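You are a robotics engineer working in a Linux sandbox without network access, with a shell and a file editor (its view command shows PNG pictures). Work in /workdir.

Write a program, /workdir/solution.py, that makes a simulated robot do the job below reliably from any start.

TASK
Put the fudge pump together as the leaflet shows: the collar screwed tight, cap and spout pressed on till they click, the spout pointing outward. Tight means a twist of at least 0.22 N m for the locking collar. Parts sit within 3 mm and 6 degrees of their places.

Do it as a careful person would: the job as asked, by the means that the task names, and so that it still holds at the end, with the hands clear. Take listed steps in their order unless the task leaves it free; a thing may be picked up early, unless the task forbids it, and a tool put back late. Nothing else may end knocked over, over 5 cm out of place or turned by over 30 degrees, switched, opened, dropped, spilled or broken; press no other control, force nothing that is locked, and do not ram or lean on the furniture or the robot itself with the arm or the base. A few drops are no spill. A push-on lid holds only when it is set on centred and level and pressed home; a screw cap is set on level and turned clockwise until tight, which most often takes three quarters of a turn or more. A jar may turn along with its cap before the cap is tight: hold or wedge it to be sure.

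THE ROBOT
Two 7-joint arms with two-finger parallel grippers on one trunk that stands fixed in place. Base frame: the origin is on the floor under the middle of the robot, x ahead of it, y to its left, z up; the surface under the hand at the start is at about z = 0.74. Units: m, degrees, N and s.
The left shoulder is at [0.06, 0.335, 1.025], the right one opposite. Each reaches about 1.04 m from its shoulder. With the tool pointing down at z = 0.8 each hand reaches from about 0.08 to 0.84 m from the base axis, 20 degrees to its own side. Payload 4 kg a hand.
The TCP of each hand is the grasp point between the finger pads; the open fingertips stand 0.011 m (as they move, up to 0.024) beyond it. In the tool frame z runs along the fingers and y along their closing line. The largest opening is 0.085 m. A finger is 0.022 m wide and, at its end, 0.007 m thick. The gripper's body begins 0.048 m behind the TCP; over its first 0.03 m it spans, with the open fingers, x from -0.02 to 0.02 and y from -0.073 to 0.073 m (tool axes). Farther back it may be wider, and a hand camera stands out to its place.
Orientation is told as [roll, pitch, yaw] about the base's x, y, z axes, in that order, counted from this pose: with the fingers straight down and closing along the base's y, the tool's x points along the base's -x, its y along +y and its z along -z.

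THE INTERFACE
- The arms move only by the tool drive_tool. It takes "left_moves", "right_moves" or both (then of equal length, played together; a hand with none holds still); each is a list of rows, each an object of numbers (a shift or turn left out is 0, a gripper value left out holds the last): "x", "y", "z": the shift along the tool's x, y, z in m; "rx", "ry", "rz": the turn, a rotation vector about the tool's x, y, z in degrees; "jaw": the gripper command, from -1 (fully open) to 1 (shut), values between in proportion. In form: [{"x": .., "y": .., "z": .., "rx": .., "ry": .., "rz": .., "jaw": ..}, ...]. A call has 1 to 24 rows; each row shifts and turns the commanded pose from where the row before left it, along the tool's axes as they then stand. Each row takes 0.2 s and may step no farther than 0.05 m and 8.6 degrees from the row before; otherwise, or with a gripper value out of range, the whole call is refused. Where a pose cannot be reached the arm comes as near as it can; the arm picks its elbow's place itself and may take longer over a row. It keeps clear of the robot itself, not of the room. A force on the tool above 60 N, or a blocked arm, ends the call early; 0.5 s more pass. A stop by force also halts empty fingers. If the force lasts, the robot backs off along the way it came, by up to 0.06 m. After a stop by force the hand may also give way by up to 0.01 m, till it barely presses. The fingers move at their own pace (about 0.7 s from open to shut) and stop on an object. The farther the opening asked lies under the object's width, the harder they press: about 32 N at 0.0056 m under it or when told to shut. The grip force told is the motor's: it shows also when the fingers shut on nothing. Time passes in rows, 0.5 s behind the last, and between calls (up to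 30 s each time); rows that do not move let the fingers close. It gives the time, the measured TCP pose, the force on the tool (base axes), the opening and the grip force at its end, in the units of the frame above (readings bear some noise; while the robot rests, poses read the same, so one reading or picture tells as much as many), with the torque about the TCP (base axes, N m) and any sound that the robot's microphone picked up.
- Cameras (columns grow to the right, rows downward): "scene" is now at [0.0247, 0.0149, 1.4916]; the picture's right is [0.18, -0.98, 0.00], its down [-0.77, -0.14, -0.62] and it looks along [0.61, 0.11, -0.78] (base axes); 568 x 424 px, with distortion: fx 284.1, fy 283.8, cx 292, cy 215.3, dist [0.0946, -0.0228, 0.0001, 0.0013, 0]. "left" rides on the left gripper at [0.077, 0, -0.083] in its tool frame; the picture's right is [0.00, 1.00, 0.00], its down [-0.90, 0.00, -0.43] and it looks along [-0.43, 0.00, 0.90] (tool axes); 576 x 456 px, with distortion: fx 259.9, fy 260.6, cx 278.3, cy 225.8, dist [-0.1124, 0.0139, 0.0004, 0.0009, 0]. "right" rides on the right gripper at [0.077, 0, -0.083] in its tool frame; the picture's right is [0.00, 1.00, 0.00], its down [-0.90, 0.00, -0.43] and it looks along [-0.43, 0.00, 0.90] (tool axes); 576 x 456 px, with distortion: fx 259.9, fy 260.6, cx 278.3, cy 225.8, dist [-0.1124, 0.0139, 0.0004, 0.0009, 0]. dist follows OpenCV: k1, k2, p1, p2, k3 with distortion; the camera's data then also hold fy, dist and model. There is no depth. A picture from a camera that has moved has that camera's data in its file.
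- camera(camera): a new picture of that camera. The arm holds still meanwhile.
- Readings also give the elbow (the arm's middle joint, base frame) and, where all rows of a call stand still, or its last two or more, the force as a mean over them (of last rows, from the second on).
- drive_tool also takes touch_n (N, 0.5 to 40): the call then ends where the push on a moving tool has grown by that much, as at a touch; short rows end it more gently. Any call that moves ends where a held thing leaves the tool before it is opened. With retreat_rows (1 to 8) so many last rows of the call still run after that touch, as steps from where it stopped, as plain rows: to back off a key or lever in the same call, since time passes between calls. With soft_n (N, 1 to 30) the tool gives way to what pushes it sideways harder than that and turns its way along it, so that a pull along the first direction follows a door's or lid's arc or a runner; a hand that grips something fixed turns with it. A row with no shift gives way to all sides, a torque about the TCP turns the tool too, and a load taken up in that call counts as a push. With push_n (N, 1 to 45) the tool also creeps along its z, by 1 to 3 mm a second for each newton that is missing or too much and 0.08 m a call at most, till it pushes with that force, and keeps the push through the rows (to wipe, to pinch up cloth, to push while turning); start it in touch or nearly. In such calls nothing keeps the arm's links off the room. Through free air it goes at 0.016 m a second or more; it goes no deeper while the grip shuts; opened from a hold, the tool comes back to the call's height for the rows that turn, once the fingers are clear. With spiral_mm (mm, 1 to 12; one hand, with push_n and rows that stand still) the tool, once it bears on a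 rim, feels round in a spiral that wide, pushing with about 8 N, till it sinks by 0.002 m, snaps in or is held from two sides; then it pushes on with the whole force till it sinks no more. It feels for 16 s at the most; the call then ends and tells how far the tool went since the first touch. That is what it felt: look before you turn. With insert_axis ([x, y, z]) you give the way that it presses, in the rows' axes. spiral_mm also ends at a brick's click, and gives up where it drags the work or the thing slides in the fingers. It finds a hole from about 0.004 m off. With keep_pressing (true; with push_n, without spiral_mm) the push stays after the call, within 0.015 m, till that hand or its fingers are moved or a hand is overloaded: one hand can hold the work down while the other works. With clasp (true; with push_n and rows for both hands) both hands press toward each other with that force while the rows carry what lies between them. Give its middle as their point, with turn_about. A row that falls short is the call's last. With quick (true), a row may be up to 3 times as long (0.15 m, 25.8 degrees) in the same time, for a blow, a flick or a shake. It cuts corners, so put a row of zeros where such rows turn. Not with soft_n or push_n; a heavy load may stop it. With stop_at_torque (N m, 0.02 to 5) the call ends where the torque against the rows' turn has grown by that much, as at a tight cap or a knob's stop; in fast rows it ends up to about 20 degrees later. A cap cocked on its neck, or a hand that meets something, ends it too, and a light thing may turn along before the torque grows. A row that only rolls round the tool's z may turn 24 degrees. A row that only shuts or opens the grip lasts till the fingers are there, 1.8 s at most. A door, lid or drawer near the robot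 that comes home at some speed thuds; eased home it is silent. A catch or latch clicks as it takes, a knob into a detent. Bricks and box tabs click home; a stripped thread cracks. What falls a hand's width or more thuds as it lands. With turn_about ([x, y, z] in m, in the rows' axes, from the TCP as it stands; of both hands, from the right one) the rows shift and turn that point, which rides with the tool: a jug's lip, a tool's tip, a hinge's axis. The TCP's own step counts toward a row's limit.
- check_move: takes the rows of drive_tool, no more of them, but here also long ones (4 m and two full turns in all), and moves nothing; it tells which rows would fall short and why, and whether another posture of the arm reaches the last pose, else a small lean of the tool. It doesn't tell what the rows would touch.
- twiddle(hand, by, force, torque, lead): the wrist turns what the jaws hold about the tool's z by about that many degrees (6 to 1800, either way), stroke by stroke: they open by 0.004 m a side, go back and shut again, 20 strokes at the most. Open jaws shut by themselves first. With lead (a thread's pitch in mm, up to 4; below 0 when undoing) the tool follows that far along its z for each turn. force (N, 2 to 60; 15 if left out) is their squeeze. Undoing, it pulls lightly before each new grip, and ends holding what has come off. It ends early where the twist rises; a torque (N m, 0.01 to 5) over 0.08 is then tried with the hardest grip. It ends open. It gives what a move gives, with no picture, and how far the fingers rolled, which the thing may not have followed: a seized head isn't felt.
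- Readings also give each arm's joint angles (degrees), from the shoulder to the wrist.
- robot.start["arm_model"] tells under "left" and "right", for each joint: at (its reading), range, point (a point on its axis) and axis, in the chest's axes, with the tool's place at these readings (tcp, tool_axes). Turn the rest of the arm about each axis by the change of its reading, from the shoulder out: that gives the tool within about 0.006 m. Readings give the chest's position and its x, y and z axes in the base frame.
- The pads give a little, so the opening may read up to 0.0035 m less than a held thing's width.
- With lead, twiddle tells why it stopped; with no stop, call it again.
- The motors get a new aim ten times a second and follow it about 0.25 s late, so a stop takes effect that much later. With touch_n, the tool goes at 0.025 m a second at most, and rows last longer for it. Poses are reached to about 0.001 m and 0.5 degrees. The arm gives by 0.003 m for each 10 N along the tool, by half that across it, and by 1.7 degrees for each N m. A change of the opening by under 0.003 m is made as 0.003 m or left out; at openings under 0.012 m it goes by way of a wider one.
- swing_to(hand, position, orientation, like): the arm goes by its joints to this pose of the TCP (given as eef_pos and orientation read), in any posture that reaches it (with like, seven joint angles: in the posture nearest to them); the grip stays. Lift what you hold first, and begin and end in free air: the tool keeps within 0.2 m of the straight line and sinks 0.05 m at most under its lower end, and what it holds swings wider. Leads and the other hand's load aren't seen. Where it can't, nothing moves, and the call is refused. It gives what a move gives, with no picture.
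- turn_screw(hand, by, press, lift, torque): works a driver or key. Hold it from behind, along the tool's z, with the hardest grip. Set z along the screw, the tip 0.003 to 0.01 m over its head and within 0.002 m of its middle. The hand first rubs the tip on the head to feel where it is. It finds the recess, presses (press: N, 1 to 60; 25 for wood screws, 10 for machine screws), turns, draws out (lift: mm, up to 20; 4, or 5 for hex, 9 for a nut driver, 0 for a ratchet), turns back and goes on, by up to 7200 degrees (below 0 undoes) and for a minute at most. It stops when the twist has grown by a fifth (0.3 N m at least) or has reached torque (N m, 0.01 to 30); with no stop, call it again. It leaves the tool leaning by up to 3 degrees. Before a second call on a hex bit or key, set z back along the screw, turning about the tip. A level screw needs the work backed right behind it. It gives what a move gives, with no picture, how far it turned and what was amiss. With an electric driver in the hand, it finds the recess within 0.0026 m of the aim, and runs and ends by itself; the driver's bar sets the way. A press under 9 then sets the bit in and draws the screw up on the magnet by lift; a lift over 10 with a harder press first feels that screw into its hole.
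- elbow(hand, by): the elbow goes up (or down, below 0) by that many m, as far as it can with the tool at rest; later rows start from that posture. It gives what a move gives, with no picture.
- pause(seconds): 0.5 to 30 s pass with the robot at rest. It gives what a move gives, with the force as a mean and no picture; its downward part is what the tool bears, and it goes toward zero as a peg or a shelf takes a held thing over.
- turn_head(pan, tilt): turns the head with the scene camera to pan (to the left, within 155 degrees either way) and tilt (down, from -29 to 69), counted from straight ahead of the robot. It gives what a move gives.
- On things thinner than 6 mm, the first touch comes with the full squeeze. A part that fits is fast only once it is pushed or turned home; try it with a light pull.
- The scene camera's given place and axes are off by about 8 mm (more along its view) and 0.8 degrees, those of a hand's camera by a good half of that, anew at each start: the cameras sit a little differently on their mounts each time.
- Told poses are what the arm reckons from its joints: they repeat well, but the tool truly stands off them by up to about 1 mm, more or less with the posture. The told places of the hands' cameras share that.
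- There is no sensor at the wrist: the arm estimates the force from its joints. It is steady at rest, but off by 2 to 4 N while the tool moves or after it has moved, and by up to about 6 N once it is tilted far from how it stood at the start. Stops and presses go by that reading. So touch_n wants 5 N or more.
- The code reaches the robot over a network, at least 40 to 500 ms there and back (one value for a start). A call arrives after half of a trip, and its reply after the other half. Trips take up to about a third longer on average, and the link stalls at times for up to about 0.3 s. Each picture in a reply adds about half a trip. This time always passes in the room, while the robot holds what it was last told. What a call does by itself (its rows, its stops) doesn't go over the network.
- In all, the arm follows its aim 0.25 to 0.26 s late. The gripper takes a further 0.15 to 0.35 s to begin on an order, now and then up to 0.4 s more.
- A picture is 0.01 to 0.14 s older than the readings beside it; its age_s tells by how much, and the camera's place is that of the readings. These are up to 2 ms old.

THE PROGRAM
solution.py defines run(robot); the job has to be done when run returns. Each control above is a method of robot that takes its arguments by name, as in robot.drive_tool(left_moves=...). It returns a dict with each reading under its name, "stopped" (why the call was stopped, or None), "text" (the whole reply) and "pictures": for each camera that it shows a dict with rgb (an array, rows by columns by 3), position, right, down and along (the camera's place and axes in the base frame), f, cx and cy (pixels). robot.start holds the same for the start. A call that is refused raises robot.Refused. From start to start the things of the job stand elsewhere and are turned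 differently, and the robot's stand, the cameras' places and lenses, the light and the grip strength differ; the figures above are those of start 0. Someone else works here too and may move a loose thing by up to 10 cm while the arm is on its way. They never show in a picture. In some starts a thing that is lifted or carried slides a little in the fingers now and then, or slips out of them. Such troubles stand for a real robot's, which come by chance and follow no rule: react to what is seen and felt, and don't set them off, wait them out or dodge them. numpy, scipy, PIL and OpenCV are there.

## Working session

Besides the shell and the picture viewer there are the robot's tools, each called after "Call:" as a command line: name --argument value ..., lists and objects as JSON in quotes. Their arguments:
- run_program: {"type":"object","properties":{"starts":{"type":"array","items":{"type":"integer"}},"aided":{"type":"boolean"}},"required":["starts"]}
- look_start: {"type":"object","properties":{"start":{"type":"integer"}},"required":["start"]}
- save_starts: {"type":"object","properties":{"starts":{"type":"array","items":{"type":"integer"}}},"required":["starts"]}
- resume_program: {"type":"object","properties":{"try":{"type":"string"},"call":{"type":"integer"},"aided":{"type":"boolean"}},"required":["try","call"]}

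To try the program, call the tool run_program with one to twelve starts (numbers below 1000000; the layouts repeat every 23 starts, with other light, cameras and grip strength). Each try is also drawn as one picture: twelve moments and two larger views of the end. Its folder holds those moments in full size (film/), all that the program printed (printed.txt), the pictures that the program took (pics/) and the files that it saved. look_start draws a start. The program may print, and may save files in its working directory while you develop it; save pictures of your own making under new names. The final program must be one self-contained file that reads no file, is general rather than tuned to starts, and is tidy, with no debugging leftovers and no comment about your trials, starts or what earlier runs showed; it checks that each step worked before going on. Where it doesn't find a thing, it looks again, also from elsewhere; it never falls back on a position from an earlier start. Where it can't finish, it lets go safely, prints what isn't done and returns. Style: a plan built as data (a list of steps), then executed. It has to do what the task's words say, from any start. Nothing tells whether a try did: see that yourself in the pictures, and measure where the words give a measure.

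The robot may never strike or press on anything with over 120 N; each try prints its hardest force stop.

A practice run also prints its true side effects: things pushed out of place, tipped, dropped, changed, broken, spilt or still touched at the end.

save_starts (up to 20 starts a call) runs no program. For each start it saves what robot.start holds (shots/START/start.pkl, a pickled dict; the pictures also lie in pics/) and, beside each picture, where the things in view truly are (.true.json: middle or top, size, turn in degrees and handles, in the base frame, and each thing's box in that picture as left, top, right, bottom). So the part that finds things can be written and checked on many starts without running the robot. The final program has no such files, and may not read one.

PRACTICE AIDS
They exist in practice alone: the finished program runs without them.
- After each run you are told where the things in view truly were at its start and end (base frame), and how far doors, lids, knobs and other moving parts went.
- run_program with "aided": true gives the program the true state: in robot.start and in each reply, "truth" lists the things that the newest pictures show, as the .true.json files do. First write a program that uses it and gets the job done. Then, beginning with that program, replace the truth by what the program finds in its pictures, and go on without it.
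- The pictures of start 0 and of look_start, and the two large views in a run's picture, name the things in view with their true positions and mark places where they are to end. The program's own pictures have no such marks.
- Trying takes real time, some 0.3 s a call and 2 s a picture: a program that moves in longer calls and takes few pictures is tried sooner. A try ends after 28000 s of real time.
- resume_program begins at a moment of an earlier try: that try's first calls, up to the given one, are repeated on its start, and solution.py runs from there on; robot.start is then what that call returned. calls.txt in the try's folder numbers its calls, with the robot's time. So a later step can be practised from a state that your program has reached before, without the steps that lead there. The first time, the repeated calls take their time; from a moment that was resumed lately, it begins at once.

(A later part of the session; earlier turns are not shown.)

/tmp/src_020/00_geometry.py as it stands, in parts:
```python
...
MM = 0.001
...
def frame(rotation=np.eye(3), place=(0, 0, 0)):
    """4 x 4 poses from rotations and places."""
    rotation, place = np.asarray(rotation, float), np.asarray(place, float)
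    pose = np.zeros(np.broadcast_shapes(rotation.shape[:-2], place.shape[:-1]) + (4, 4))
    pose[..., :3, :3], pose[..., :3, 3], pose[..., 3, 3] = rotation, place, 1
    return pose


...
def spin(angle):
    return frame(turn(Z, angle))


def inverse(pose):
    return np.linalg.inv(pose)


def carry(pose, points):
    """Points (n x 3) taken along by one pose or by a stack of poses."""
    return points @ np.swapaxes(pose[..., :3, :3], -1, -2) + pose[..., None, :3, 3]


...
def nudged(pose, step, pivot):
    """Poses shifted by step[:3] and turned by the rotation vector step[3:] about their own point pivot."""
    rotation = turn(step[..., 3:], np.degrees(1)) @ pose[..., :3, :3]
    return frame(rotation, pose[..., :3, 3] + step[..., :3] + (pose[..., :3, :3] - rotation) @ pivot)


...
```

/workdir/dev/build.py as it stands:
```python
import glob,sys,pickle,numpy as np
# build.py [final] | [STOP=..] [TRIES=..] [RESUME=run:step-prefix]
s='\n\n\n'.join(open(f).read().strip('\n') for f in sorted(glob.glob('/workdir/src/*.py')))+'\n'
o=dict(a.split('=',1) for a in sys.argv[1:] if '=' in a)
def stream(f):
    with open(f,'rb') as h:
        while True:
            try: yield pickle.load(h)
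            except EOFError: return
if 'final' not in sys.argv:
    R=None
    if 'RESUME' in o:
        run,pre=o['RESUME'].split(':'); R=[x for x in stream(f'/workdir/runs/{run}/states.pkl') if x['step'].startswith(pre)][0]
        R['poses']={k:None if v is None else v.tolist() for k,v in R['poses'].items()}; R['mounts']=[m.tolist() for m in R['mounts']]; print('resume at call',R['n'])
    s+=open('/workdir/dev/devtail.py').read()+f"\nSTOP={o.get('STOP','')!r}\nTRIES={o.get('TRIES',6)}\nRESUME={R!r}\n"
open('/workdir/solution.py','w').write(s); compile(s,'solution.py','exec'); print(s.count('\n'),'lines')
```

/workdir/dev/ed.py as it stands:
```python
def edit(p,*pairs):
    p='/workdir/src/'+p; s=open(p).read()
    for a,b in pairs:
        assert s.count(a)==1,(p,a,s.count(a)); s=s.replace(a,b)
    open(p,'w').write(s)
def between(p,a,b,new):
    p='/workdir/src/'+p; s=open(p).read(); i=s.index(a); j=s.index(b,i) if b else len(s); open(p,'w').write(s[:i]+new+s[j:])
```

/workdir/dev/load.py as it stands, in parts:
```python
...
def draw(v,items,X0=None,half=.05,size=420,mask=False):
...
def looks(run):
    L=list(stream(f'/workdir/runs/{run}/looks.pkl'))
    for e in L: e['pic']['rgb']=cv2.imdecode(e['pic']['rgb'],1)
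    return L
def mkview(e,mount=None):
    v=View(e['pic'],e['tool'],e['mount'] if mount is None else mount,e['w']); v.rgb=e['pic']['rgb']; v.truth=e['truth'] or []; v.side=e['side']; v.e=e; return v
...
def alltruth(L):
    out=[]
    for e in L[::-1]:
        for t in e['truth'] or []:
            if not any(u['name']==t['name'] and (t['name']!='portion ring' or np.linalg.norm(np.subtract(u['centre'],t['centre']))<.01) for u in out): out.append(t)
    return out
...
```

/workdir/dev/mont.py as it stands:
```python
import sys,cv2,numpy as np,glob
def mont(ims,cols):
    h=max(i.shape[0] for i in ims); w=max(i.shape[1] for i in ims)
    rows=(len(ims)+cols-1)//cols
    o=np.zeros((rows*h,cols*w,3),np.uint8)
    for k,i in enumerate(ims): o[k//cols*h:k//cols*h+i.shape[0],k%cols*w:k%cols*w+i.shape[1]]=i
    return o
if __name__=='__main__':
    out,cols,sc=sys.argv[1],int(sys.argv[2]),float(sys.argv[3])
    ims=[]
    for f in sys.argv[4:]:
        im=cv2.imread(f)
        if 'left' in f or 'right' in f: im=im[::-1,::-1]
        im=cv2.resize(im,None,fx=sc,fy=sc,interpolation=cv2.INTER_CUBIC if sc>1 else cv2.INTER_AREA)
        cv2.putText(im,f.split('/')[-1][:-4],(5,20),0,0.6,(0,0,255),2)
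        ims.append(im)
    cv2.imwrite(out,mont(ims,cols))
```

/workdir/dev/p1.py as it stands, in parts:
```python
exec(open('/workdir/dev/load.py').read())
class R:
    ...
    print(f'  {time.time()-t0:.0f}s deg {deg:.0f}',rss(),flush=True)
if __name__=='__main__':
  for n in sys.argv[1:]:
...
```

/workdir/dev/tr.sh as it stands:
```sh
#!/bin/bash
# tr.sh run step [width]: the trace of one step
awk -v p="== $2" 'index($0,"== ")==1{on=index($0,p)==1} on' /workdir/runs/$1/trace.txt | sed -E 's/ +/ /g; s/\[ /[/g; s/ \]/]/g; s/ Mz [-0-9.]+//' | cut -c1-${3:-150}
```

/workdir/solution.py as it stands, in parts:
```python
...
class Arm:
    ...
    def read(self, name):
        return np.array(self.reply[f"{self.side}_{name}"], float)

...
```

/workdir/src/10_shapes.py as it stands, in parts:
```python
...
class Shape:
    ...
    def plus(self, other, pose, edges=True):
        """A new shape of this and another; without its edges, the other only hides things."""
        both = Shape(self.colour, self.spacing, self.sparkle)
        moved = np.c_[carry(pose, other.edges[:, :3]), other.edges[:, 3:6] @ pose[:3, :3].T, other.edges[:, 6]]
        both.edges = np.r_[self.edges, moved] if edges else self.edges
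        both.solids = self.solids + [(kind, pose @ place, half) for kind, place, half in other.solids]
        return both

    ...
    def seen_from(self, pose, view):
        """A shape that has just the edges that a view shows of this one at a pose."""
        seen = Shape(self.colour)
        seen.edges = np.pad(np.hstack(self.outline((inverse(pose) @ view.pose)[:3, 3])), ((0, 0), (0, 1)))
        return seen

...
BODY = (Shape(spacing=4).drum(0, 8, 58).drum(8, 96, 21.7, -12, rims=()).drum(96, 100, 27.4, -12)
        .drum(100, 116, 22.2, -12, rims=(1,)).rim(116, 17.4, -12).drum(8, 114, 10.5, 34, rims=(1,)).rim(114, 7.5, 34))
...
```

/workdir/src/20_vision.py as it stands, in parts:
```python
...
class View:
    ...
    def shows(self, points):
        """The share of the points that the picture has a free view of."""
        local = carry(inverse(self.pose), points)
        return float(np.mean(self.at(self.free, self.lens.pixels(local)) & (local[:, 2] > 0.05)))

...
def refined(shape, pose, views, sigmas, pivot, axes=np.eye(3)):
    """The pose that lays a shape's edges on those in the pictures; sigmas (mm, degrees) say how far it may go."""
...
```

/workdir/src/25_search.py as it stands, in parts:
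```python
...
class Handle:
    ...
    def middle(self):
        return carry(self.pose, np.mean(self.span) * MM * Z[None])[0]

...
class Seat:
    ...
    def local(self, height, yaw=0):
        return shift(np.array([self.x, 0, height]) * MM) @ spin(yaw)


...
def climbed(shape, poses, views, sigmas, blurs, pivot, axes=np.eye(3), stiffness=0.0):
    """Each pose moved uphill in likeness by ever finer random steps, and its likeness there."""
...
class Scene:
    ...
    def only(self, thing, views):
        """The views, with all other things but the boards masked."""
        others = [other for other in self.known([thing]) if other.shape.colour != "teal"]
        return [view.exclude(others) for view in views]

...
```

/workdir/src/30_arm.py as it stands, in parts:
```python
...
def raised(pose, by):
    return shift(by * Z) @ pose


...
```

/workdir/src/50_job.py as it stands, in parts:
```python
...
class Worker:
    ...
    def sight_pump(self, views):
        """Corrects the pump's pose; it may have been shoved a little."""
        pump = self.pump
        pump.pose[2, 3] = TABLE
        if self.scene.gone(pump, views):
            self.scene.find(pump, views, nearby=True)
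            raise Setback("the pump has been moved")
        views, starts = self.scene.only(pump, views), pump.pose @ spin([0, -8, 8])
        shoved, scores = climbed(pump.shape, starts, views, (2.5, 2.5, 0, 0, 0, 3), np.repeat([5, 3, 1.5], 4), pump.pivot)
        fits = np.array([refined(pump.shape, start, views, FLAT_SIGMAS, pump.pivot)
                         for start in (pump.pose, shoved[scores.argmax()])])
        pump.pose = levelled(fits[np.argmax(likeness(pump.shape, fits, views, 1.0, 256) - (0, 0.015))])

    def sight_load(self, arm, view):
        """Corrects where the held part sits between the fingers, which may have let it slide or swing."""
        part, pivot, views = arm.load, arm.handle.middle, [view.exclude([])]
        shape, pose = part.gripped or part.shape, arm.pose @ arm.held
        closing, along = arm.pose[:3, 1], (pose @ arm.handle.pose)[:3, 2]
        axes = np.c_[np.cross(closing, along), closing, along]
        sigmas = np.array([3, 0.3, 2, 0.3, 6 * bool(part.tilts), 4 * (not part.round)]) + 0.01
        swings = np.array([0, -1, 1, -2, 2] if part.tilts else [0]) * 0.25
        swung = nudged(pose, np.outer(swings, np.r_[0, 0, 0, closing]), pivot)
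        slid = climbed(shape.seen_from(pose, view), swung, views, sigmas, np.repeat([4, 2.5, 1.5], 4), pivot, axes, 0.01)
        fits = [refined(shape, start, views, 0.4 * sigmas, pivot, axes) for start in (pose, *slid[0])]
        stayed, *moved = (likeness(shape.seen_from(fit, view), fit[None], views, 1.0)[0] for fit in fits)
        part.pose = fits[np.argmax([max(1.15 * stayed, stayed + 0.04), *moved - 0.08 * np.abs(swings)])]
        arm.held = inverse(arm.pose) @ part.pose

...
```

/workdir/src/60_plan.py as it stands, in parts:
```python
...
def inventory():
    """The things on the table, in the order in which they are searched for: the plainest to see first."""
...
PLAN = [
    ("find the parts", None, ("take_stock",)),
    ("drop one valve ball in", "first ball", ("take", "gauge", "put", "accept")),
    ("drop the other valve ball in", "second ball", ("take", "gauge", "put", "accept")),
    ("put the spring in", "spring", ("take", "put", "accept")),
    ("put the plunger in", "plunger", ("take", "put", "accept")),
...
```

```bash
cd /workdir; python dev/build.py final; awk 'length>120{print FILENAME": "FNR": "length}' src/*.py; cat > dev/lint.py <<'EOF'
import ast,re,collections
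s=open('/workdir/solution.py').read(); t=ast.parse(s)
words=collections.Counter()
for n in ast.walk(t):
    if isinstance(n,ast.Name) and isinstance(n.ctx,ast.Load): words[n.id]+=1
    if isinstance(n,ast.Attribute) and isinstance(n.ctx,ast.Load): words[n.attr]+=1
    if isinstance(n,ast.Constant) and isinstance(n.value,str): words[n.value]+=1
for n in ast.walk(t):
    if isinstance(n,(ast.FunctionDef,ast.ClassDef)) and not words[n.name] and not n.name.startswith('__'): print('unused def',n.name)
    if isinstance(n,ast.Name) and isinstance(n.ctx,ast.Store) and not words[n.id] and n.id!='_': print('unused name',n.id,n.lineno)
    if isinstance(n,ast.Attribute) and isinstance(n.ctx,ast.Store) and not words[n.attr]: print('unused attr',n.attr,n.lineno)
    if isinstance(n,ast.alias) and not words[n.asname or n.name]: print('unused import',n.name)
    if isinstance(n,ast.FunctionDef):
        loads={m.id for m in ast.walk(n) if isinstance(m,ast.Name) and isinstance(m.ctx,ast.Load)}
        for a in n.args.args:
            if a.arg not in loads and a.arg not in('self','_'): print('unused arg',n.name,a.arg)
        for m in ast.walk(n):
            if isinstance(m,ast.Name) and isinstance(m.ctx,ast.Store) and m.id not in loads and m.id!='_': print('unused local',n.name,m.id)
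import builtins
defined={n.name for n in ast.walk(t) if isinstance(n,(ast.FunctionDef,ast.ClassDef))}|{n.id for n in ast.walk(t) if isinstance(n,ast.Name) and isinstance(n.ctx,ast.Store)}|{n.arg for n in ast.walk(t) if isinstance(n,ast.arg)}|{(n.asname or n.name) for n in ast.walk(t) if isinstance(n,ast.alias)}|set(dir(builtins))|{n.name for n in ast.walk(t) if isinstance(n,ast.ExceptHandler)}
print('undefined',{n.id for n in ast.walk(t) if isinstance(n,ast.Name)}-defined)
print('long',[i+1 for i,l in enumerate(s.split('\n')) if len(l)>120])
EOF
python dev/lint.py; head -12 solution.py
```

```text
1762 lines
src/50_job.py: 101: 122
src/50_job.py: 115: 121
unused def run
undefined set()
long [1357, 1371]
from dataclasses import dataclass
from functools import cached_property
from itertools import product

import cv2
import numpy as np
from scipy.spatial.transform import Rotation

X, Y, Z = np.eye(3)
MM = 0.001
TABLE = 0.740
BOARD = 8 * MM
```

```bash
cd /workdir; cat > /tmp/e.py <<'EOF'
exec(open('/workdir/dev/ed.py').read())
edit('50_job.py',
("""        views, starts = self.scene.only(pump, views), pump.pose @ spin([0, -8, 8])
        shoved, scores = climbed(pump.shape, starts, views, (2.5, 2.5, 0, 0, 0, 3), np.repeat([5, 3, 1.5], 4), pump.pivot)
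""","""        views, starts, blurs = self.scene.only(pump, views), pump.pose @ spin([0, -8, 8]), np.repeat([5, 3, 1.5], 4)
        shoved, scores = climbed(pump.shape, starts, views, (2.5, 2.5, 0, 0, 0, 3), blurs, pump.pivot)
"""),
("""        swung = nudged(pose, np.outer(swings, np.r_[0, 0, 0, closing]), pivot)
        slid = climbed(shape.seen_from(pose, view), swung, views, sigmas, np.repeat([4, 2.5, 1.5], 4), pivot, axes, 0.01)
        fits = [refined(shape, start, views, 0.4 * sigmas, pivot, axes) for start in (pose, *slid[0])]
""","""        swung, blurs = nudged(pose, np.outer(swings, np.r_[0, 0, 0, closing]), pivot), np.repeat([4, 2.5, 1.5], 4)
        slid, _ = climbed(shape.seen_from(pose, view), swung, views, sigmas, blurs, pivot, axes, stiffness=0.01)
        fits = [refined(shape, start, views, 0.4 * sigmas, pivot, axes) for start in (pose, *slid)]
"""))
edit('00_geometry.py',("from dataclasses import dataclass\n",'''"""Puts the fudge pump together as its leaflet shows.

The hand cameras find each part by matching the outline of a model against the edges in their pictures. The steps
are listed in PLAN, at the end of this file; each is checked by sight, feel or sound, and tried again if need be.
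Poses are 4 x 4 matrices in the base frame. Lengths are in metres unless said otherwise, angles in degrees.
"""
from dataclasses import dataclass
'''))
EOF
python /tmp/e.py; python dev/build.py final; python dev/lint.py; cat > /tmp/b.py <<'EOF'
import json,glob,numpy as np,pickle,collections
for n in range(1000,1060):
    T=json.load(open(f'/workdir/shots/{n}/pics/000_scene.true.json')); T=T if isinstance(T,list) else T.get('things',T)
    m=n%23; U=json.load(open(f'/workdir/shots/{m}/pics/000_scene.true.json')); U=U if isinstance(U,list) else U.get('things',U)
    d=[np.abs(np.subtract(t['centre'],u['centre'])).max() for t in T for u in U if t['name']==u['name'] and 'ring' not in t['name']]
    s=pickle.load(open(f'/workdir/shots/{n}/start.pkl','rb'))
    print(n,len(T),round(max(d),3),end=' | ')
EOF
python /tmp/b.py
```

```text
1768 lines
unused def run
undefined set()
long []
1000 13 0.001 | 1001 13 0.001 | 1002 12 0.0 | 1003 13 0.0 | 1004 11 0.001 | 1005 14 0.0 | 1006 13 0.0 | 1007 13 0.0 | 1008 13 0.0 | 1009 13 0.0 | 1010 13 0.001 | 1011 13 0.0 | 1012 13 0.0 | 1013 13 0.001 | 1014 12 0.001 | 1015 12 0.0 | 1016 13 0.0 | 1017 13 0.0 | 1018 13 0.001 | 1019 12 0.001 | 1020 13 0.001 | 1021 13 0.0 | 1022 13 0.0 | 1023 13 0.001 | 1024 13 0.0 | 1025 12 0.0 | 1026 14 0.0 | 1027 12 0.0 | 1028 14 0.0 | 1029 13 0.0 | 1030 13 0.0 | 1031 13 0.0 | 1032 13 0.001 | 1033 12 0.0 | 1034 13 0.0 | 1035 12 0.001 | 1036 13 0.0 | 1037 13 0.0 | 1038 12 0.0 | 1039 13 0.0 | 1040 14 0.0 | 1041 11 0.0 | 1042 13 0.0 | 1043 13 0.001 | 1044 13 0.0 | 1045 12 0.0 | 1046 13 0.001 | 1047 14 0.0 | 1048 13 0.001 | 1049 13 0.0 | 1050 13 0.0 | 1051 12 0.0 | 1052 12 0.0 | 1053 13 0.001 | 1054 13 0.001 | 1055 13 0.0 | 1056 13 0.0 | 1057 13 0.0 | 1058 13 0.0 | 1059 13 0.0 | 
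```

```bash
cd /workdir; python dev/build.py
```

```text
1863 lines
```

Call:
run_program --starts '[1025,1051,1052,1011,1004,1049,1030,1009,1031]' --aided true

```text
start 1025: the program ran to its end; ended at 1823 s after 1152 calls; force stops 0; side effects: none; picture: runs/028_start1025/film.png
truly, at the start (base frame, m): large valve ball middle [0.581, -0.249, 0.757], turned 0.0 degrees; pump spring middle [0.633, 0.138, 0.765], turned -67.0 degrees; pump plunger middle [0.443, 0.231, 0.799], turned -123.0 degrees; pump cover middle [0.751, 0.382, 0.759], turned -118.0 degrees; portion ring middle [0.508, 0.091, 0.747], turned 120.0 degrees; portion ring middle [0.772, -0.219, 0.747], turned -74.0 degrees; locking collar middle [0.776, -0.146, 0.757], turned 5.0 degrees; plunger cap middle [0.483, -0.084, 0.757], turned -129.0 degrees; pump spout middle [0.726, -0.266, 0.752], turned -67.0 degrees; small drying board middle [0.637, -0.167, 0.772], turned -86.0 degrees; pump body middle [0.65, 0.038, 0.798], turned -90.0 degrees; large drying board middle [0.664, 0.295, 0.751], turned -93.0 degrees
truly, at the end (base frame, m): pump cover middle [0.651, 0.044, 0.849], turned -91.0 degrees; small valve ball middle [0.651, 0.004, 0.841], turned -6.0 degrees; locking collar middle [0.651, 0.05, 0.861], turned 23.0 degrees; plunger cap middle [0.651, 0.049, 0.932], turned 169.0 degrees; pump spout middle [0.651, -0.02, 0.879], turned -90.0 degrees; large drying board middle [0.664, 0.295, 0.751], turned -93.0 degrees
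screw the collar on tight: the fingers did not shut on the collar as they should
The pump is put together.

start 1051: the program ran to its end; ended at 2252 s after 1405 calls; force stops 0; side effects: none; picture: runs/028_start1051/film.png
truly, at the start (base frame, m): large valve ball middle [0.669, -0.248, 0.757], turned 136.0 degrees; pump spring middle [0.801, 0.211, 0.756], turned 57.0 degrees; pump plunger middle [0.461, 0.197, 0.799], turned -130.0 degrees; pump cover middle [0.726, 0.407, 0.763], turned -10.0 degrees; portion ring middle [0.646, -0.129, 0.755], turned -119.0 degrees; portion ring middle [0.605, -0.312, 0.752], turned 121.0 degrees; small valve ball middle [0.618, -0.361, 0.747], turned 28.0 degrees; locking collar middle [0.717, -0.375, 0.757], turned -170.0 degrees; plunger cap middle [0.813, -0.238, 0.757], turned 121.0 degrees; pump spout middle [0.511, -0.108, 0.751], turned -93.0 degrees; pump body middle [0.65, 0.038, 0.798], turned -90.0 degrees; small drying board middle [0.65, -0.195, 0.772], turned -90.0 degrees
truly, at the end (base frame, m): pump cover middle [0.643, 0.041, 0.849], turned -81.0 degrees; small valve ball middle [0.648, 0.002, 0.841], turned 26.0 degrees; locking collar middle [0.641, 0.048, 0.861], turned 149.0 degrees; plunger cap middle [0.641, 0.048, 0.932], turned 93.0 degrees; pump spout middle [0.652, -0.021, 0.879], turned -82.0 degrees
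put the spring in: the spring stopped 17.2 mm short of its seat
put the spring in: the spring stopped 22.7 mm short of its seat
put the spring in: the arm was stopped on its way
put the spring in: the spring stopped 22.7 mm short of its seat
put the spring in: the spring stopped 21.9 mm short of its seat
screw the collar on tight: the collar is not seen in its place
The pump is put together.

start 1052: the program ran to its end; ended at 878 s after 572 calls; force stops 0; side effects: none; picture: runs/028_start1052/film.png
truly, at the start (base frame, m): large valve ball middle [0.553, -0.356, 0.749], turned 107.0 degrees; pump spring middle [0.751, 0.184, 0.765], turned 92.0 degrees; pump plunger middle [0.551, 0.118, 0.799], turned 8.0 degrees; pump cover middle [0.551, 0.411, 0.762], turned 2.0 degrees; portion ring middle [0.528, 0.018, 0.747], turned 89.0 degrees; portion ring middle [0.562, -0.263, 0.752], turned -45.0 degrees; locking collar middle [0.769, 0.006, 0.757], turned 173.0 degrees; plunger cap middle [0.896, -0.179, 0.757], turned 95.0 degrees; pump spout middle [0.675, -0.308, 0.752], turned 124.0 degrees; pump body middle [0.65, 0.088, 0.798], turned -90.0 degrees; small drying board middle [0.64, -0.161, 0.772], turned -86.0 degrees; large drying board middle [0.563, 0.31, 0.751], turned -104.0 degrees
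truly, at the end (base frame, m): pump plunger middle [0.65, 0.099, 0.871], turned -82.0 degrees; pump cover middle [0.551, 0.411, 0.762], turned 2.0 degrees; portion ring middle [0.528, 0.018, 0.747], turned 89.0 degrees; portion ring middle [0.561, -0.262, 0.752], turned -44.0 degrees; locking collar middle [0.769, 0.006, 0.757], turned 173.0 degrees; plunger cap middle [0.896, -0.179, 0.757], turned 95.0 degrees; pump spout middle [0.675, -0.308, 0.752], turned 124.0 degrees; large drying board middle [0.563, 0.31, 0.751], turned -104.0 degrees
drop the other valve ball in: the second ball cannot be grasped where it lies
put the plunger in: the plunger is not seen in its place
put the plunger in: something has been moved
put the plunger in: the fingers did not shut on the plunger as they should
put the plunger in: something has been moved
put the plunger in: the plunger cannot be grasped where it lies
put the plunger in: the fingers did not shut on the plunger as they should
Not done: put the plunger in; make room round the pump; put the cover on; screw the collar on tight; put the first ring on; put the second ring on; press the cap on; press the spout on, pointing outward

start 1011: the program ran to its end; ended at 1708 s after 1083 calls; force stops 0; side effects: none; picture: runs/028_start1011/film.png
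truly, at the start (base frame, m): large valve ball middle [0.585, 0.094, 0.749], turned 9.0 degrees; pump spring middle [0.464, -0.006, 0.765], turned -109.0 degrees; pump plunger middle [0.493, 0.103, 0.799], turned -162.0 degrees; pump cover middle [0.644, 0.353, 0.761], turned -106.0 degrees; portion ring middle [0.493, -0.147, 0.747], turned 172.0 degrees; portion ring middle [0.68, -0.191, 0.755], turned -109.0 degrees; small valve ball middle [0.58, -0.392, 0.747], turned -87.0 degrees; locking collar middle [0.697, -0.357, 0.762], turned 139.0 degrees; plunger cap middle [0.504, -0.07, 0.757], turned -116.0 degrees; pump spout middle [0.779, -0.034, 0.751], turned -121.0 degrees; pump body middle [0.65, -0.012, 0.798], turned -90.0 degrees; large drying board middle [0.697, 0.252, 0.751], turned -84.0 degrees; small drying board middle [0.684, -0.227, 0.772], turned -92.0 degrees
truly, at the end (base frame, m): pump plunger middle [0.65, 0.002, 0.871], turned 111.0 degrees; pump cover middle [0.651, -0.003, 0.849], turned -93.0 degrees; portion ring middle [0.65, 0.002, 0.899], turned -180.0 degrees; small valve ball middle [0.648, -0.044, 0.841], turned -164.0 degrees; locking collar middle [0.651, 0.002, 0.861], turned 155.0 degrees; plunger cap middle [0.65, 0.002, 0.932], turned 155.0 degrees; pump spout middle [0.647, -0.067, 0.879], turned -93.0 degrees
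The pump is put together.

start 1004: the program ran to its end; ended at 1870 s after 1179 calls; force stops 0; side effects: none; picture: runs/028_start1004/film.png
truly, at the start (base frame, m): large valve ball middle [0.475, -0.089, 0.749], turned 134.0 degrees; pump spring middle [0.814, 0.056, 0.765], turned 172.0 degrees; pump plunger middle [0.556, 0.194, 0.799], turned 168.0 degrees; pump cover middle [0.667, 0.449, 0.759], turned 63.0 degrees; portion ring middle [0.695, -0.138, 0.755], turned 159.0 degrees; portion ring middle [0.802, -0.261, 0.753], turned 44.0 degrees; small valve ball middle [0.558, 0.03, 0.747], turned -89.0 degrees; locking collar middle [0.682, -0.227, 0.765], turned -168.0 degrees; plunger cap middle [0.585, -0.134, 0.757], turned 56.0 degrees; pump spout middle [0.58, -0.035, 0.751], turned -174.0 degrees; pump body middle [0.7, 0.038, 0.798], turned -90.0 degrees
truly, at the end (base frame, m): pump cover middle [0.697, 0.045, 0.849], turned -85.0 degrees; portion ring middle [0.696, 0.052, 0.899], turned 108.0 degrees; small valve ball middle [0.7, 0.006, 0.841], turned -148.0 degrees; locking collar middle [0.696, 0.051, 0.861], turned -138.0 degrees; plunger cap middle [0.696, 0.052, 0.932], turned -42.0 degrees; pump spout middle [0.702, -0.018, 0.879], turned -85.0 degrees
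drop the other valve ball in: the second ball cannot be set down as it sits in the hand
drop the other valve ball in: the second ball cannot be set down as it sits in the hand
put the cover on: something has been moved
The pump is put together.

start 1049: the program ran to its end; ended at 1697 s after 1196 calls; force stops 0; side effects: none; picture: runs/028_start1049/film.png
truly, at the start (base frame, m): large valve ball middle [0.493, 0.011, 0.749], turned -101.0 degrees; pump spring middle [0.759, 0.235, 0.765], turned -8.0 degrees; pump plunger middle [0.537, 0.103, 0.799], turned 9.0 degrees; pump cover middle [0.601, 0.425, 0.765], turned -57.0 degrees; portion ring middle [0.76, -0.321, 0.747], turned -145.0 degrees; portion ring middle [0.497, -0.099, 0.747], turned -16.0 degrees; small valve ball middle [0.723, -0.003, 0.747], turned 133.0 degrees; locking collar middle [0.625, -0.026, 0.763], turned -126.0 degrees; plunger cap middle [0.661, -0.153, 0.764], turned -136.0 degrees; pump spout middle [0.799, -0.201, 0.751], turned 49.0 degrees; small drying board middle [0.65, -0.145, 0.772], turned -90.0 degrees; pump body middle [0.65, 0.088, 0.798], turned -90.0 degrees; large drying board middle [0.596, 0.363, 0.751], turned -110.0 degrees
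truly, at the end (base frame, m): pump cover middle [0.652, 0.092, 0.849], turned -91.0 degrees; portion ring middle [0.652, 0.098, 0.885], turned -53.0 degrees; portion ring middle [0.652, 0.099, 0.899], turned 44.0 degrees; locking collar middle [0.652, 0.098, 0.861], turned -131.0 degrees; plunger cap middle [0.652, 0.098, 0.932], turned 125.0 degrees; pump spout middle [0.651, 0.029, 0.879], turned -90.0 degrees; large drying board middle [0.596, 0.363, 0.751], turned -110.0 degrees
put the plunger in: the plunger is not seen in its place
screw the collar on tight: the fingers did not shut on the collar as they should
put the first ring on: the arm was stopped on its way
The pump is put together.

start 1030: the program ran to its end; ended at 1987 s after 1222 calls; force stops 0; side effects: none; picture: runs/028_start1030/film.png
truly, at the start (base frame, m): large valve ball middle [0.768, -0.424, 0.749], turned -36.0 degrees; pump spring middle [0.574, 0.043, 0.765], turned 17.0 degrees; pump plunger middle [0.782, -0.113, 0.799], turned -33.0 degrees; pump cover middle [0.514, 0.308, 0.761], turned -139.0 degrees; portion ring middle [0.494, -0.185, 0.747], turned 44.0 degrees; portion ring middle [0.619, -0.207, 0.755], turned -149.0 degrees; small valve ball middle [0.628, -0.376, 0.755], turned -119.0 degrees; locking collar middle [0.78, 0.032, 0.757], turned 70.0 degrees; plunger cap middle [0.505, -0.073, 0.757], turned -99.0 degrees; pump spout middle [0.649, -0.454, 0.751], turned -151.0 degrees; large drying board middle [0.592, 0.214, 0.751], turned -73.0 degrees; pump body middle [0.65, -0.062, 0.798], turned -90.0 degrees; small drying board middle [0.634, -0.3, 0.772], turned -93.0 degrees
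truly, at the end (base frame, m): pump plunger middle [0.652, -0.041, 0.871], turned -107.0 degrees; pump cover middle [0.653, -0.047, 0.849], turned -85.0 degrees; portion ring middle [0.653, -0.041, 0.899], turned 74.0 degrees; portion ring middle [0.653, -0.041, 0.885], turned 132.0 degrees; small valve ball middle [0.657, -0.087, 0.841], turned 152.0 degrees; locking collar middle [0.653, -0.042, 0.861], turned 61.0 degrees; plunger cap middle [0.652, -0.041, 0.932], turned -15.0 degrees; pump spout middle [0.659, -0.111, 0.879], turned -84.0 degrees; small drying board middle [0.634, -0.3, 0.772], turned -93.0 degrees; large drying board middle [0.592, 0.214, 0.751], turned -73.0 degrees
screw the collar on tight: the collar has slipped out of the fingers
screw the collar on tight: the arm was stopped on its way
press the spout on, pointing outward: the arm was stopped on its way
The pump is put together.

start 1009: the program ran to its end; ended at 1023 s after 695 calls; force stops 0; side effects: none; picture: runs/028_start1009/film.png
truly, at the start (base frame, m): large valve ball middle [0.698, -0.199, 0.757], turned 165.0 degrees; pump spring middle [0.689, 0.084, 0.765], turned 14.0 degrees; pump plunger middle [0.552, -0.018, 0.799], turned -169.0 degrees; pump cover middle [0.544, 0.288, 0.763], turned -11.0 degrees; portion ring middle [0.538, -0.093, 0.747], turned 28.0 degrees; portion ring middle [0.697, -0.354, 0.755], turned -68.0 degrees; small valve ball middle [0.676, -0.455, 0.747], turned -155.0 degrees; locking collar middle [0.52, -0.453, 0.757], turned -94.0 degrees; plunger cap middle [0.765, -0.009, 0.757], turned 18.0 degrees; pump spout middle [0.613, -0.256, 0.755], turned 164.0 degrees; large drying board middle [0.543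, 0.192, 0.751], turned -79.0 degrees; small drying board middle [0.703, -0.309, 0.772], turned -87.0 degrees; pump body middle [0.65, -0.062, 0.798], turned -90.0 degrees
truly, at the end (base frame, m): pump plunger middle [0.651, -0.05, 0.871], turned 93.0 degrees; pump cover middle [0.649, -0.057, 0.849], turned -91.0 degrees; portion ring middle [0.538, -0.093, 0.747], turned 28.0 degrees; locking collar middle [0.52, -0.453, 0.757], turned -94.0 degrees; plunger cap middle [0.765, -0.009, 0.757], turned 18.0 degrees; pump spout middle [0.613, -0.256, 0.755], turned 164.0 degrees; large drying board middle [0.543, 0.192, 0.751], turned -79.0 degrees
put the cover on: the cover stopped 16.5 mm short of its seat
put the cover on: the cover is not seen in its place
put the cover on: the cover is not to be seen
put the cover on: the cover is not to be seen
put the cover on: the cover is not to be seen
put the cover on: the cover is not to be seen
Not done: put the cover on; screw the collar on tight; put the first ring on; put the second ring on; press the cap on; press the spout on, pointing outward

start 1031: the program ran to its end; ended at 2052 s after 1377 calls; force stops 0; side effects: none; picture: runs/028_start1031/film.png
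truly, at the start (base frame, m): large valve ball middle [0.747, 0.111, 0.749], turned -143.0 degrees; pump spring middle [0.755, 0.197, 0.765], turned -119.0 degrees; pump plunger middle [0.526, 0.162, 0.799], turned -114.0 degrees; pump cover middle [0.579, 0.365, 0.761], turned 0.0 degrees; portion ring middle [0.481, -0.252, 0.747], turned 15.0 degrees; portion ring middle [0.806, -0.169, 0.747], turned -54.0 degrees; small valve ball middle [0.535, -0.011, 0.747], turned -146.0 degrees; locking collar middle [0.752, 0.037, 0.757], turned 11.0 degrees; plunger cap middle [0.446, 0.048, 0.757], turned 125.0 degrees; pump spout middle [0.669, -0.36, 0.751], turned -138.0 degrees; small drying board middle [0.65, -0.195, 0.772], turned -90.0 degrees; large drying board middle [0.65, 0.285, 0.751], turned -90.0 degrees; pump body middle [0.65, 0.038, 0.798], turned -90.0 degrees
truly, at the end (base frame, m): pump plunger middle [0.653, 0.051, 0.871], turned 157.0 degrees; pump cover middle [0.653, 0.044, 0.849], turned -88.0 degrees; portion ring middle [0.653, 0.051, 0.899], turned 35.0 degrees; portion ring middle [0.653, 0.051, 0.885], turned -44.0 degrees; locking collar middle [0.652, 0.051, 0.861], turned -38.0 degrees; plunger cap middle [0.653, 0.051, 0.932], turned 162.0 degrees; pump spout middle [0.657, -0.019, 0.879], turned -84.0 degrees; large drying board middle [0.65, 0.285, 0.751], turned -90.0 degrees
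screw the collar on tight: something has been moved
press the spout on, pointing outward: the spout is not to be seen
press the spout on, pointing outward: something has been moved
press the spout on, pointing outward: the arm was stopped on its way
press the spout on, pointing outward: that place is out of reach
press the spout on, pointing outward: the fingers did not shut on the spout
The pump is put together.
```

```bash
cd /workdir; dev/tr.sh 028_start1052 "put the plunger" 170 | grep -v swing | head -90
```

```text
== put the plunger in 267
 272 picture
 276 picture
 280 picture
 searched plunger 3v 0.04 score 0.70 err [-0.1 -0.4 -0.] tilt 0.0/0 0.3s
 searched plunger 3v 0.28 score 0.70 err [-0.1 -0.4 -0.] tilt 0.0/0 0.4s
 refit plunger err [-0.1 -0.3 0.] tilt 0.0/0 
 picking plunger aside=False left cost 0.6 swivel 0 w 11.5 lean -0 bearing -23 2.2s
 281 t451 l drive 1 jaw [502.5 139.6 1010.] F [3.3 1. -0.5] w 23.6 
 287 picture
 refit plunger err [-0. -0. 0.] tilt 0.0/0 
 288 t460 l drive 2 {'touch_n': 10} [550.9 117.7 863.9] F [3. 1.2 0.9] w 23.6 
 290 t464 l drive 5 {'touch_n': 8} [550.5 117.9 838.7] F [3. 1.2 1.6] w 23.6 
 292 t466 l drive 1 jaw [550.6 117.9 839.1] F [2.8 1.3 1.7] w 12.0 
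 294 t469 l drive 4 [550.9 118.1 868.6] F [3. 0.9 0.1] w 12.0 
 301 picture
 sight_load plunger err [-0.2 -0.2 0.4] tilt 0.1/0 like 0.41 held [0.5 0. 98.8] -0.2 
 302 t483 l drive 3 [649.6 98.8 964.4] F [2.2 2.2 0.3] w 12.0 
 304 t485 l drive 1 [649.6 99. 963.8] F [2.2 2.3 0.2] w 12.0 
 306 t488 l drive 1 [650.5 100.1 964.6] F [2.8 1.6 -0.1] w 12.0 
 308 t490 l drive 1 [649.5 99.2 963.6] F [2.6 2. -1.2] w 12.0 
 311 picture
 sight_load plunger err [-0.3 0.4 0.1] tilt 0.2/0 like 0.49 held [0.4 0. 98.5] -0.3 
 312 t494 l drive 1 [650. 99.1 958.4] F [3.1 0.8 -0.3] w 12.0 
 314 t499 l drive 18 {'touch_n': 7} [650.4 99.2 911.] F [1.2 2.3 1.2] w 12.0 stopped in row 18 (left): TOUCH 
 above 0.5 
 above 0.5 
 316 t502 l drive 1 jaw [650.4 99.2 911.1] F [1.1 2.3 1.1] w 23.6 
 318 t505 l drive 5 [649.7 99. 956.4] F [3.5 2.8 0.6] w 24.0 
 324 t518 l drive 1 jaw [575.1 53.8 895.2] F [2.4 0.7 1.3] w 85.2 
 327 picture
 331 picture
 335 picture
 sight_seat plunger score 0.66 None 
 SETBACK the plunger is not seen in its place
 340 picture
 344 picture
 348 picture
 sight_seat plunger score 0.65 None 
 352 picture
 356 picture
 361 picture
 searched plunger 3v 0.04 score 0.00 None 0.0s
 searched plunger 3v 0.28 score 0.28 err [-16.7 129.4 -118.5] tilt 96.0/0 0.4s
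 refit plunger err [-16.7 130.9 -117.9] tilt 95.6/0 
 365 picture
 369 picture
 373 picture
 searched plunger 3v 0.04 score 0.25 err [-83.6 90.9 -118.9] tilt 96.5/0 0.3s
 searched plunger 3v 0.28 score 0.25 err [-83.6 90.9 -118.9] tilt 96.5/0 0.3s
 refit plunger err [-83.5 91.7 -117.6] tilt 94.9/0 
 picking plunger aside=False right cost 8.2 swivel 0 w 11.5 lean 90 bearing 159 0.4s
 374 t580 r drive 1 jaw [360.3 -467.4 1020.2] F [1.6 1. 2.3] w 23.6 
 383 picture
 gone plunger 
 SETBACK something has been moved
 392 picture
 396 picture
 400 picture
 searched plunger 3v 0.04 score 0.27 err [-16.4 116.3 -118.5] tilt 96.0/0 0.4s
 searched plunger 3v 0.28 score 0.27 err [-16.4 116.3 -118.5] tilt 96.0/0 0.3s
 refit plunger err [-16.5 116.8 -121.2] tilt 98.0/0 
 picking plunger aside=False NONE 0.2s
 picking plunger aside=True left cost 5.4 swivel 0 w 33.8 lean 90 bearing 76 0.9s
 401 t626 l drive 1 jaw [621.8 257.1 1009.9] F [3.4 0.6 0.2] w 46.0 
 407 picture
 refit plunger err [-16.7 117.4 -122.2] tilt 97.9/0 
 408 t640 l drive 2 {'touch_n': 10} [622. 173.7 796.5] F [2.2 3.5 0.7] w 46.0 
 410 t642 l drive 1 {'touch_n': 10} [622.9 173.2 796.4] F [1.9 3.2 0.5] w 46.0 
 412 t644 l drive 1 {'touch_n': 10} [623. 173.2 796.2] F [2. 3.2 0.7] w 46.0 
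 414 t646 l drive 1 {'touch_n': 10} [622.6 174.4 796.2] F [2.2 3.2 0.8] w 46.0 
 416 t649 l drive 5 {'touch_n': 8} [621.1 170.6 771.8] F [2.7 1.2 0.4] w 46.0 
 418 t652 l drive 1 jaw [621. 170.4 771.4] F [3.3 0.7 0.2] w 0.0 
 SETBACK the fingers did not shut on the plunger as they should
 421 t656 l drive 1 jaw [621.5 170.1 771.8] F [4.7 -0.5 0.5] w 11.6 
 423 t659 l drive 5 [622.3 177.3 817.1] F [2.4 1.4 -2.5] w 12.0 
 429 t669 l drive 1 jaw [388.8 160. 929.8] F [2.9 1.4 0.9] w 85.2 
 432 picture
 436 picture
 440 picture
 444 picture
 448 picture
 452 picture
 458 t708 r drive 1 jaw [389.3 -100. 930.1] F [1.4 -0.1 2.4] w 84.8 
 461 picture
 465 picture
 469 picture
 473 picture
 477 picture
 481 picture
```

```bash
cd /workdir; dev/tr.sh 028_start1009 "put the cover" 170 | grep -v swing | head -70; grep -h "sight_seat" runs/028_*/trace.txt | awk '{print $2,$3,$4,$5,$6,$7}' | sort | awk '{k=$1; if($2=="score"){v=$3" "$4$5}else{v=$4" "$5$6}; a[k]=a[k]"; "v} END{for(k in a)print k,a[k]}'
```

```text
== put the cover on 306
 314 t488 l drive 1 jaw [484.4 369.8 894.9] F [0.2 0.9 -2.5] w 85.2 
 317 picture
 321 picture
 325 picture
 searched cover 3v 0.04 score 0.69 err [1.2 0.3 1.] tilt 11.2/11 yaw 0.7 0.4s
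 searched cover 3v 0.28 score 0.69 err [1.2 0.3 1.] tilt 11.2/11 yaw 0.7 1.2s
 refit cover err [1. 0.3 1.2] tilt 11.5/11 yaw 0.4 
 picking cover aside=False left cost 2.5 swivel 0 w 14.8 lean 12 bearing -17 1.3s
 326 t505 l drive 1 jaw [438.4 302.9 1009.9] F [-0.5 -0.4 -1.9] w 27.1 
 332 picture
 refit cover err [1. 0.3 1.4] tilt 11.5/11 yaw 0.4 
 333 t515 l drive 2 {'touch_n': 10} [482.4 309.5 804.1] F [0.6 -0.5 -1.3] w 27.1 
 335 t517 l drive 1 {'touch_n': 10} [482. 308.3 804.5] F [0.3 0.4 -1.6] w 27.1 
 337 t520 l drive 6 {'touch_n': 8} [488.4 303.4 780.7] F [-0.1 1. -1.6] w 27.1 
 339 t522 l drive 1 jaw [488.4 303.3 781.] F [0. 1. -1.5] w 14.9 
 341 t525 l drive 5 [488. 302.8 821.1] F [-0.7 -0.4 -3.5] w 14.9 
 349 picture
 sight_load cover err [0.4 -0.4 1.2] tilt 8.1/8 yaw 0.2 like 0.56 held [45.8 -0.2 49.4] 20.2 
 350 t539 l drive 4 [649.6 2.9 969.] F [0.1 0.9 -4.5] w 14.9 
 353 picture
 sight_load cover err [0.9 -0.5 1.8] tilt 4.2/4 yaw 0.3 like 0.52 held [43.5 -0.4 52.9] 24.3 
 354 t543 l drive 1 [649.8 4.9 964.2] F [-0.9 0.3 -3.2] w 14.9 
 356 t545 l drive 4 [649.9 4.5 894.5] F [-0.6 1.4 -3.8] w 14.9 
 359 picture
 sight_load cover err [0.2 -1.3 0.9] tilt 0.4/0 yaw 0.2 like 0.54 held [43.6 0. 53.5] 24.9 
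 360 t549 l drive 1 [650.7 5.9 889.9] F [0.1 -0.1 -2.3] w 14.9 
 362 t551 l drive 1 [650.7 4.2 889.4] F [-1. 0.8 -3.4] w 14.9 
 364 t553 l drive 1 [650.4 5.4 890.2] F [-2.4 -0.4 -4.] w 14.9 
 366 t555 l drive 1 [650.7 4.3 889.1] F [-1.7 -0.9 -3.7] w 14.9 
 368 t558 l drive 9 {'touch_n': 7} [650.9 4.7 886.3] F [0.4 0.4 -4.7] w 14.9 stopped in row 5 (left): TOUCH 
 above 16.5 
 above 16.5 
 SETBACK the cover stopped 16.5 mm short of its seat
 371 t563 l drive 11 [651. 4.7 986.6] F [-0.8 0.4 -3.2] w 14.9 
 378 picture
 sight_load cover err [0.7 -0.5 1.2] tilt 1.2/1 yaw 0.4 like 0.50 held [43.9 0.5 52.5] 23.7 
 379 t572 l drive 4 [649.8 3.9 968.6] F [-0.3 1.4 -3.1] w 14.9 
 381 t574 l drive 1 [650.2 4.3 969.6] F [0. 1.2 -3.4] w 14.9 
 383 t576 l drive 1 [651.4 4.1 969.7] F [0.2 0.7 -4.6] w 14.9 
 385 t578 l drive 1 [650.2 3.9 969.2] F [-0.5 0.5 -4.2] w 14.9 
 388 picture
 sight_load cover err [0.6 -1.5 1.] tilt 5.3/5 yaw 0.3 like 0.52 held [41.1 1.2 56.9] 29.0 
 389 t582 l drive 1 [650.8 6.6 963.8] F [-0.4 1. -4.3] w 14.9 
 391 t585 l drive 4 [650.3 6.6 894.9] F [-0.9 0.9 -3.4] w 14.9 
 394 picture
 sight_load cover err [0.8 -0.9 1.3] tilt 0.2/0 yaw 0.6 like 0.52 held [41.1 1.2 56.9] 29.0 
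 395 t588 l drive 1 [650.9 6.4 889.3] F [0. -0.8 -3.6] w 14.9 
 397 t590 l drive 1 [651.8 6.2 889.7] F [-0.1 0.5 -3.9] w 14.9 
 399 t592 l drive 1 [650.8 6.3 889.5] F [0.7 0.5 -3.5] w 14.9 
 401 t596 l drive 9 {'touch_n': 7} [650.4 6.4 871.] F [-0.9 0.5 -1.6] w 14.9 stopped in row 9 (left): TOUCH 
 above 1.8 
 above 1.8 
 403 t598 l drive 1 jaw [650.4 6.5 871.] F [-1.4 0.5 -1.8] w 27.1 
 405 t601 l drive 5 [650.7 28.5 910.5] F [-1. -0.5 -1.8] w 27.1 
 410 t611 l drive 1 jaw [605.4 23.3 894.9] F [-0.1 -0.1 -0.6] w 85.2 
 413 picture
 417 picture
 421 picture
 sight_seat cover score 0.23 None 
 SETBACK the cover is not seen in its place
 426 picture
 430 picture
 434 picture
 sight_seat cover score 0.28 None 
 438 picture
 444 picture
 452 picture
 searched cover 3v 0.04 score 0.12 err [6.1 7.3 -68.6] tilt 21.1/0 yaw 15.5 0.3s
 searched cover 3v 0.28 score 0.28 err [4.9 8.1 -1.1] tilt 18.3/0 yaw -176.5 1.6s
first ; 1.58 dz0.0; 1.70 dz0.0; 1.70 dz0.0; 1.73 dz0.0; 1.76 dz0.0; 1.79 dz0.0; 1.83 dz0.0; 1.83 dz0.0; 1.84 dz0.0; 0.51 dz-0.2; 0.53 dz-0.7; 0.54 dz-1.0; 0.56 dz-1.1; 0.57 dz-0.1; 0.58 dz-0.4; 0.58 dz-0.9
cap ; 0.42 dz-0.1; 0.47 dz-0.2; 0.47 dz-0.2; 0.48 dz-0.0; 0.48 dz-0.4; 0.49 dz-0.1; 0.55 dz-0.1
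spout ; 0.29 dz1.2; 0.35 dz-0.2; 0.35 dz0.6; 0.36 dz0.8; 0.37 dz0.6; 0.38 dz0.4; 0.38 dz0.9; 0.38 dz0.9; 0.39 dz1.0; 0.40 dz0.9; 0.41 dz-0.6; 0.41 dz0.3; 0.42 dz1.0; 0.45 dz0.5; 0.46 dz0.8; 0.47 dz-0.8; 0.47 dz0.9; 0.48 dz0.1; 0.49 dz1.4; 0.50 dz-0.4; 0.51 dz-0.7; 0.52 dz-0.3; 0.53 dz0.0
second ; 1.71 dz0.0; 1.76 dz0.0; 1.78 dz0.0; 1.78 dz0.0; 1.84 dz0.0; 1.86 dz0.0; 1.87 dz0.0; 1.87 dz0.0; 1.89 dz0.0; 0.49 dz-1.1; 0.50 dz-0.6; 0.50 dz-1.2; 0.52 dz-1.1; 0.53 dz-0.9; 0.53 dz-1.2; 0.57 dz-1.6
plunger ; 0.52 dz1.3; 0.54 dz-0.1; 0.58 dz-0.1; 0.60 dz0.2; 0.61 dz-0.1; 0.62 dz-0.4; 0.63 dz-0.4; 0.64 dz7.5; 0.65 None; 0.65 dz0.3; 0.66 None; 0.68 dz0.2
spring ; 0.65 dz0.0; 0.67 dz0.0; 0.67 dz0.0; 0.68 dz0.0; 0.69 dz0.0; 0.70 dz0.0; 0.71 dz0.0; 0.73 dz0.0; 0.76 dz0.0
cover ; 0.23 None; 0.28 None; 0.55 dz-0.0; 0.62 dz0.1; 0.63 dz0.2; 0.63 dz0.3; 0.64 dz-0.6; 0.64 dz0.3; 0.68 dz0.1
collar ; 0.35 dz-0.5; 0.38 dz-1.0; 0.41 dz-1.6; 0.43 dz-0.5; 0.44 dz-1.1; 0.45 dz-0.6; 0.48 dz3.2; 0.49 dz3.0; 0.50 dz-0.7
```

```bash
cd /workdir; cat > dev/n2.py <<'EOF'
exec(open('/workdir/dev/load.py').read())
import re
def seatcases(run):
    """(part name, looks, pump shape) for each sight_seat call of a run"""
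    L={e['n']:e for e in looks(run)}; pics=[]; shape=BODY; inv={t.name:t for t in inventory()}; cur=None
    for line in open(f'/workdir/runs/{run}/trace.txt'):
        if line.startswith('=='):
            if cur and not inv[cur].seat.drops: shape=shape.plus(inv[cur].shape,inv[cur].seat.local(inv[cur].seat.home))
            cur=next((p[1] for p in PLAN if line[3:].startswith(p[0])),None)
        m=re.match(r'\s+(\d+) picture',line)
        if m: pics.append(int(m.group(1)))
        if line.startswith(' sight_seat') and not inv[cur].seat.drops: yield cur,[L[n] for n in pics[-3:]],shape,line.strip()
if __name__=='__main__':
  ims=[]
  for run in sys.argv[2:]:
    for name,es,shape,line in seatcases(run):
        if name!=sys.argv[1]: continue
        part=[t for t in inventory() if t.name==name][0]; seat=part.seat
        V=[mkview(e) for e in es]; T=alltruth(es); tb=[t for t in T if t['name']=='pump body']
        pp=es[-1]['poses']['body']; home=pp@seat.local(seat.home)
        sh=part.shape.plus(shape,inverse(seat.local(seat.home)),False)
        out=[]
        for r in range(-4,15,2):
            f,s=climbed(sh,raised(home,r*MM)[None],V,(1,1,0,0,0,0),np.repeat([2,1.4,1],3),np.zeros(3)); out.append(s[0])
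        print(run,np.round(out,2),line[10:60])
        if 'None' in line or len(sys.argv)<5: ims.append(np.hstack([draw(v,[(sh,home)],carry(home,part.handles[0].middle[None])[0],.06,380) for v in V]))
  if ims: cv2.imwrite('/workdir/pics/q.png',np.vstack(ims[:2]))
EOF
python dev/n2.py plunger 028_start{1052,1049,1025,1051,1011,1004,1030,1009,1031}
```

```text
028_start1052 [0.58 0.59 0.64 0.6  0.61 0.6  0.63 0.65 0.66 0.65]  plunger score 0.66 None
028_start1052 [0.57 0.57 0.62 0.59 0.6  0.59 0.61 0.63 0.64 0.64]  plunger score 0.65 None
028_start1049 [0.57 0.58 0.61 0.62 0.62 0.62 0.64 0.64 0.63 0.63]  plunger score 0.64 dz 7.5 yaw 0.0 err [-0.2 -0.  
028_start1049 [0.46 0.48 0.53 0.52 0.48 0.43 0.4  0.41 0.4  0.4 ]  plunger score 0.52 dz 1.3 yaw 0.0 err [-0.3  0.1 
028_start1049 [0.51 0.52 0.54 0.49 0.47 0.44 0.41 0.38 0.34 0.31]  plunger score 0.54 dz -0.1 yaw 0.0 err [-0.3 -0. 
028_start1025 [0.57 0.59 0.61 0.58 0.56 0.54 0.54 0.54 0.53 0.54]  plunger score 0.63 dz -0.4 yaw 0.0 err [-0.7 -0.1
028_start1051 [0.58 0.58 0.65 0.59 0.61 0.59 0.61 0.63 0.64 0.63]  plunger score 0.65 dz 0.3 yaw 0.0 err [-0.3 -0.5 
028_start1011 [0.6  0.63 0.68 0.63 0.62 0.58 0.58 0.61 0.61 0.61]  plunger score 0.68 dz 0.2 yaw 0.0 err [-0.2 -0.1 
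028_start1004 [0.53 0.54 0.6  0.55 0.56 0.53 0.53 0.55 0.56 0.55]  plunger score 0.60 dz 0.2 yaw 0.0 err [-0.5 -0.2 
028_start1030 [0.55 0.56 0.61 0.56 0.54 0.52 0.5  0.51 0.52 0.52]  plunger score 0.61 dz -0.1 yaw 0.0 err [-1.  -0.1
028_start1009 [0.57 0.59 0.61 0.56 0.55 0.54 0.53 0.55 0.55 0.55]  plunger score 0.62 dz -0.4 yaw 0.0 err [-0.6 -0.3
028_start1031 [0.53 0.54 0.58 0.53 0.52 0.51 0.51 0.53 0.53 0.54]  plunger score 0.58 dz -0.1 yaw 0.0 err [-0.1  0.5
```

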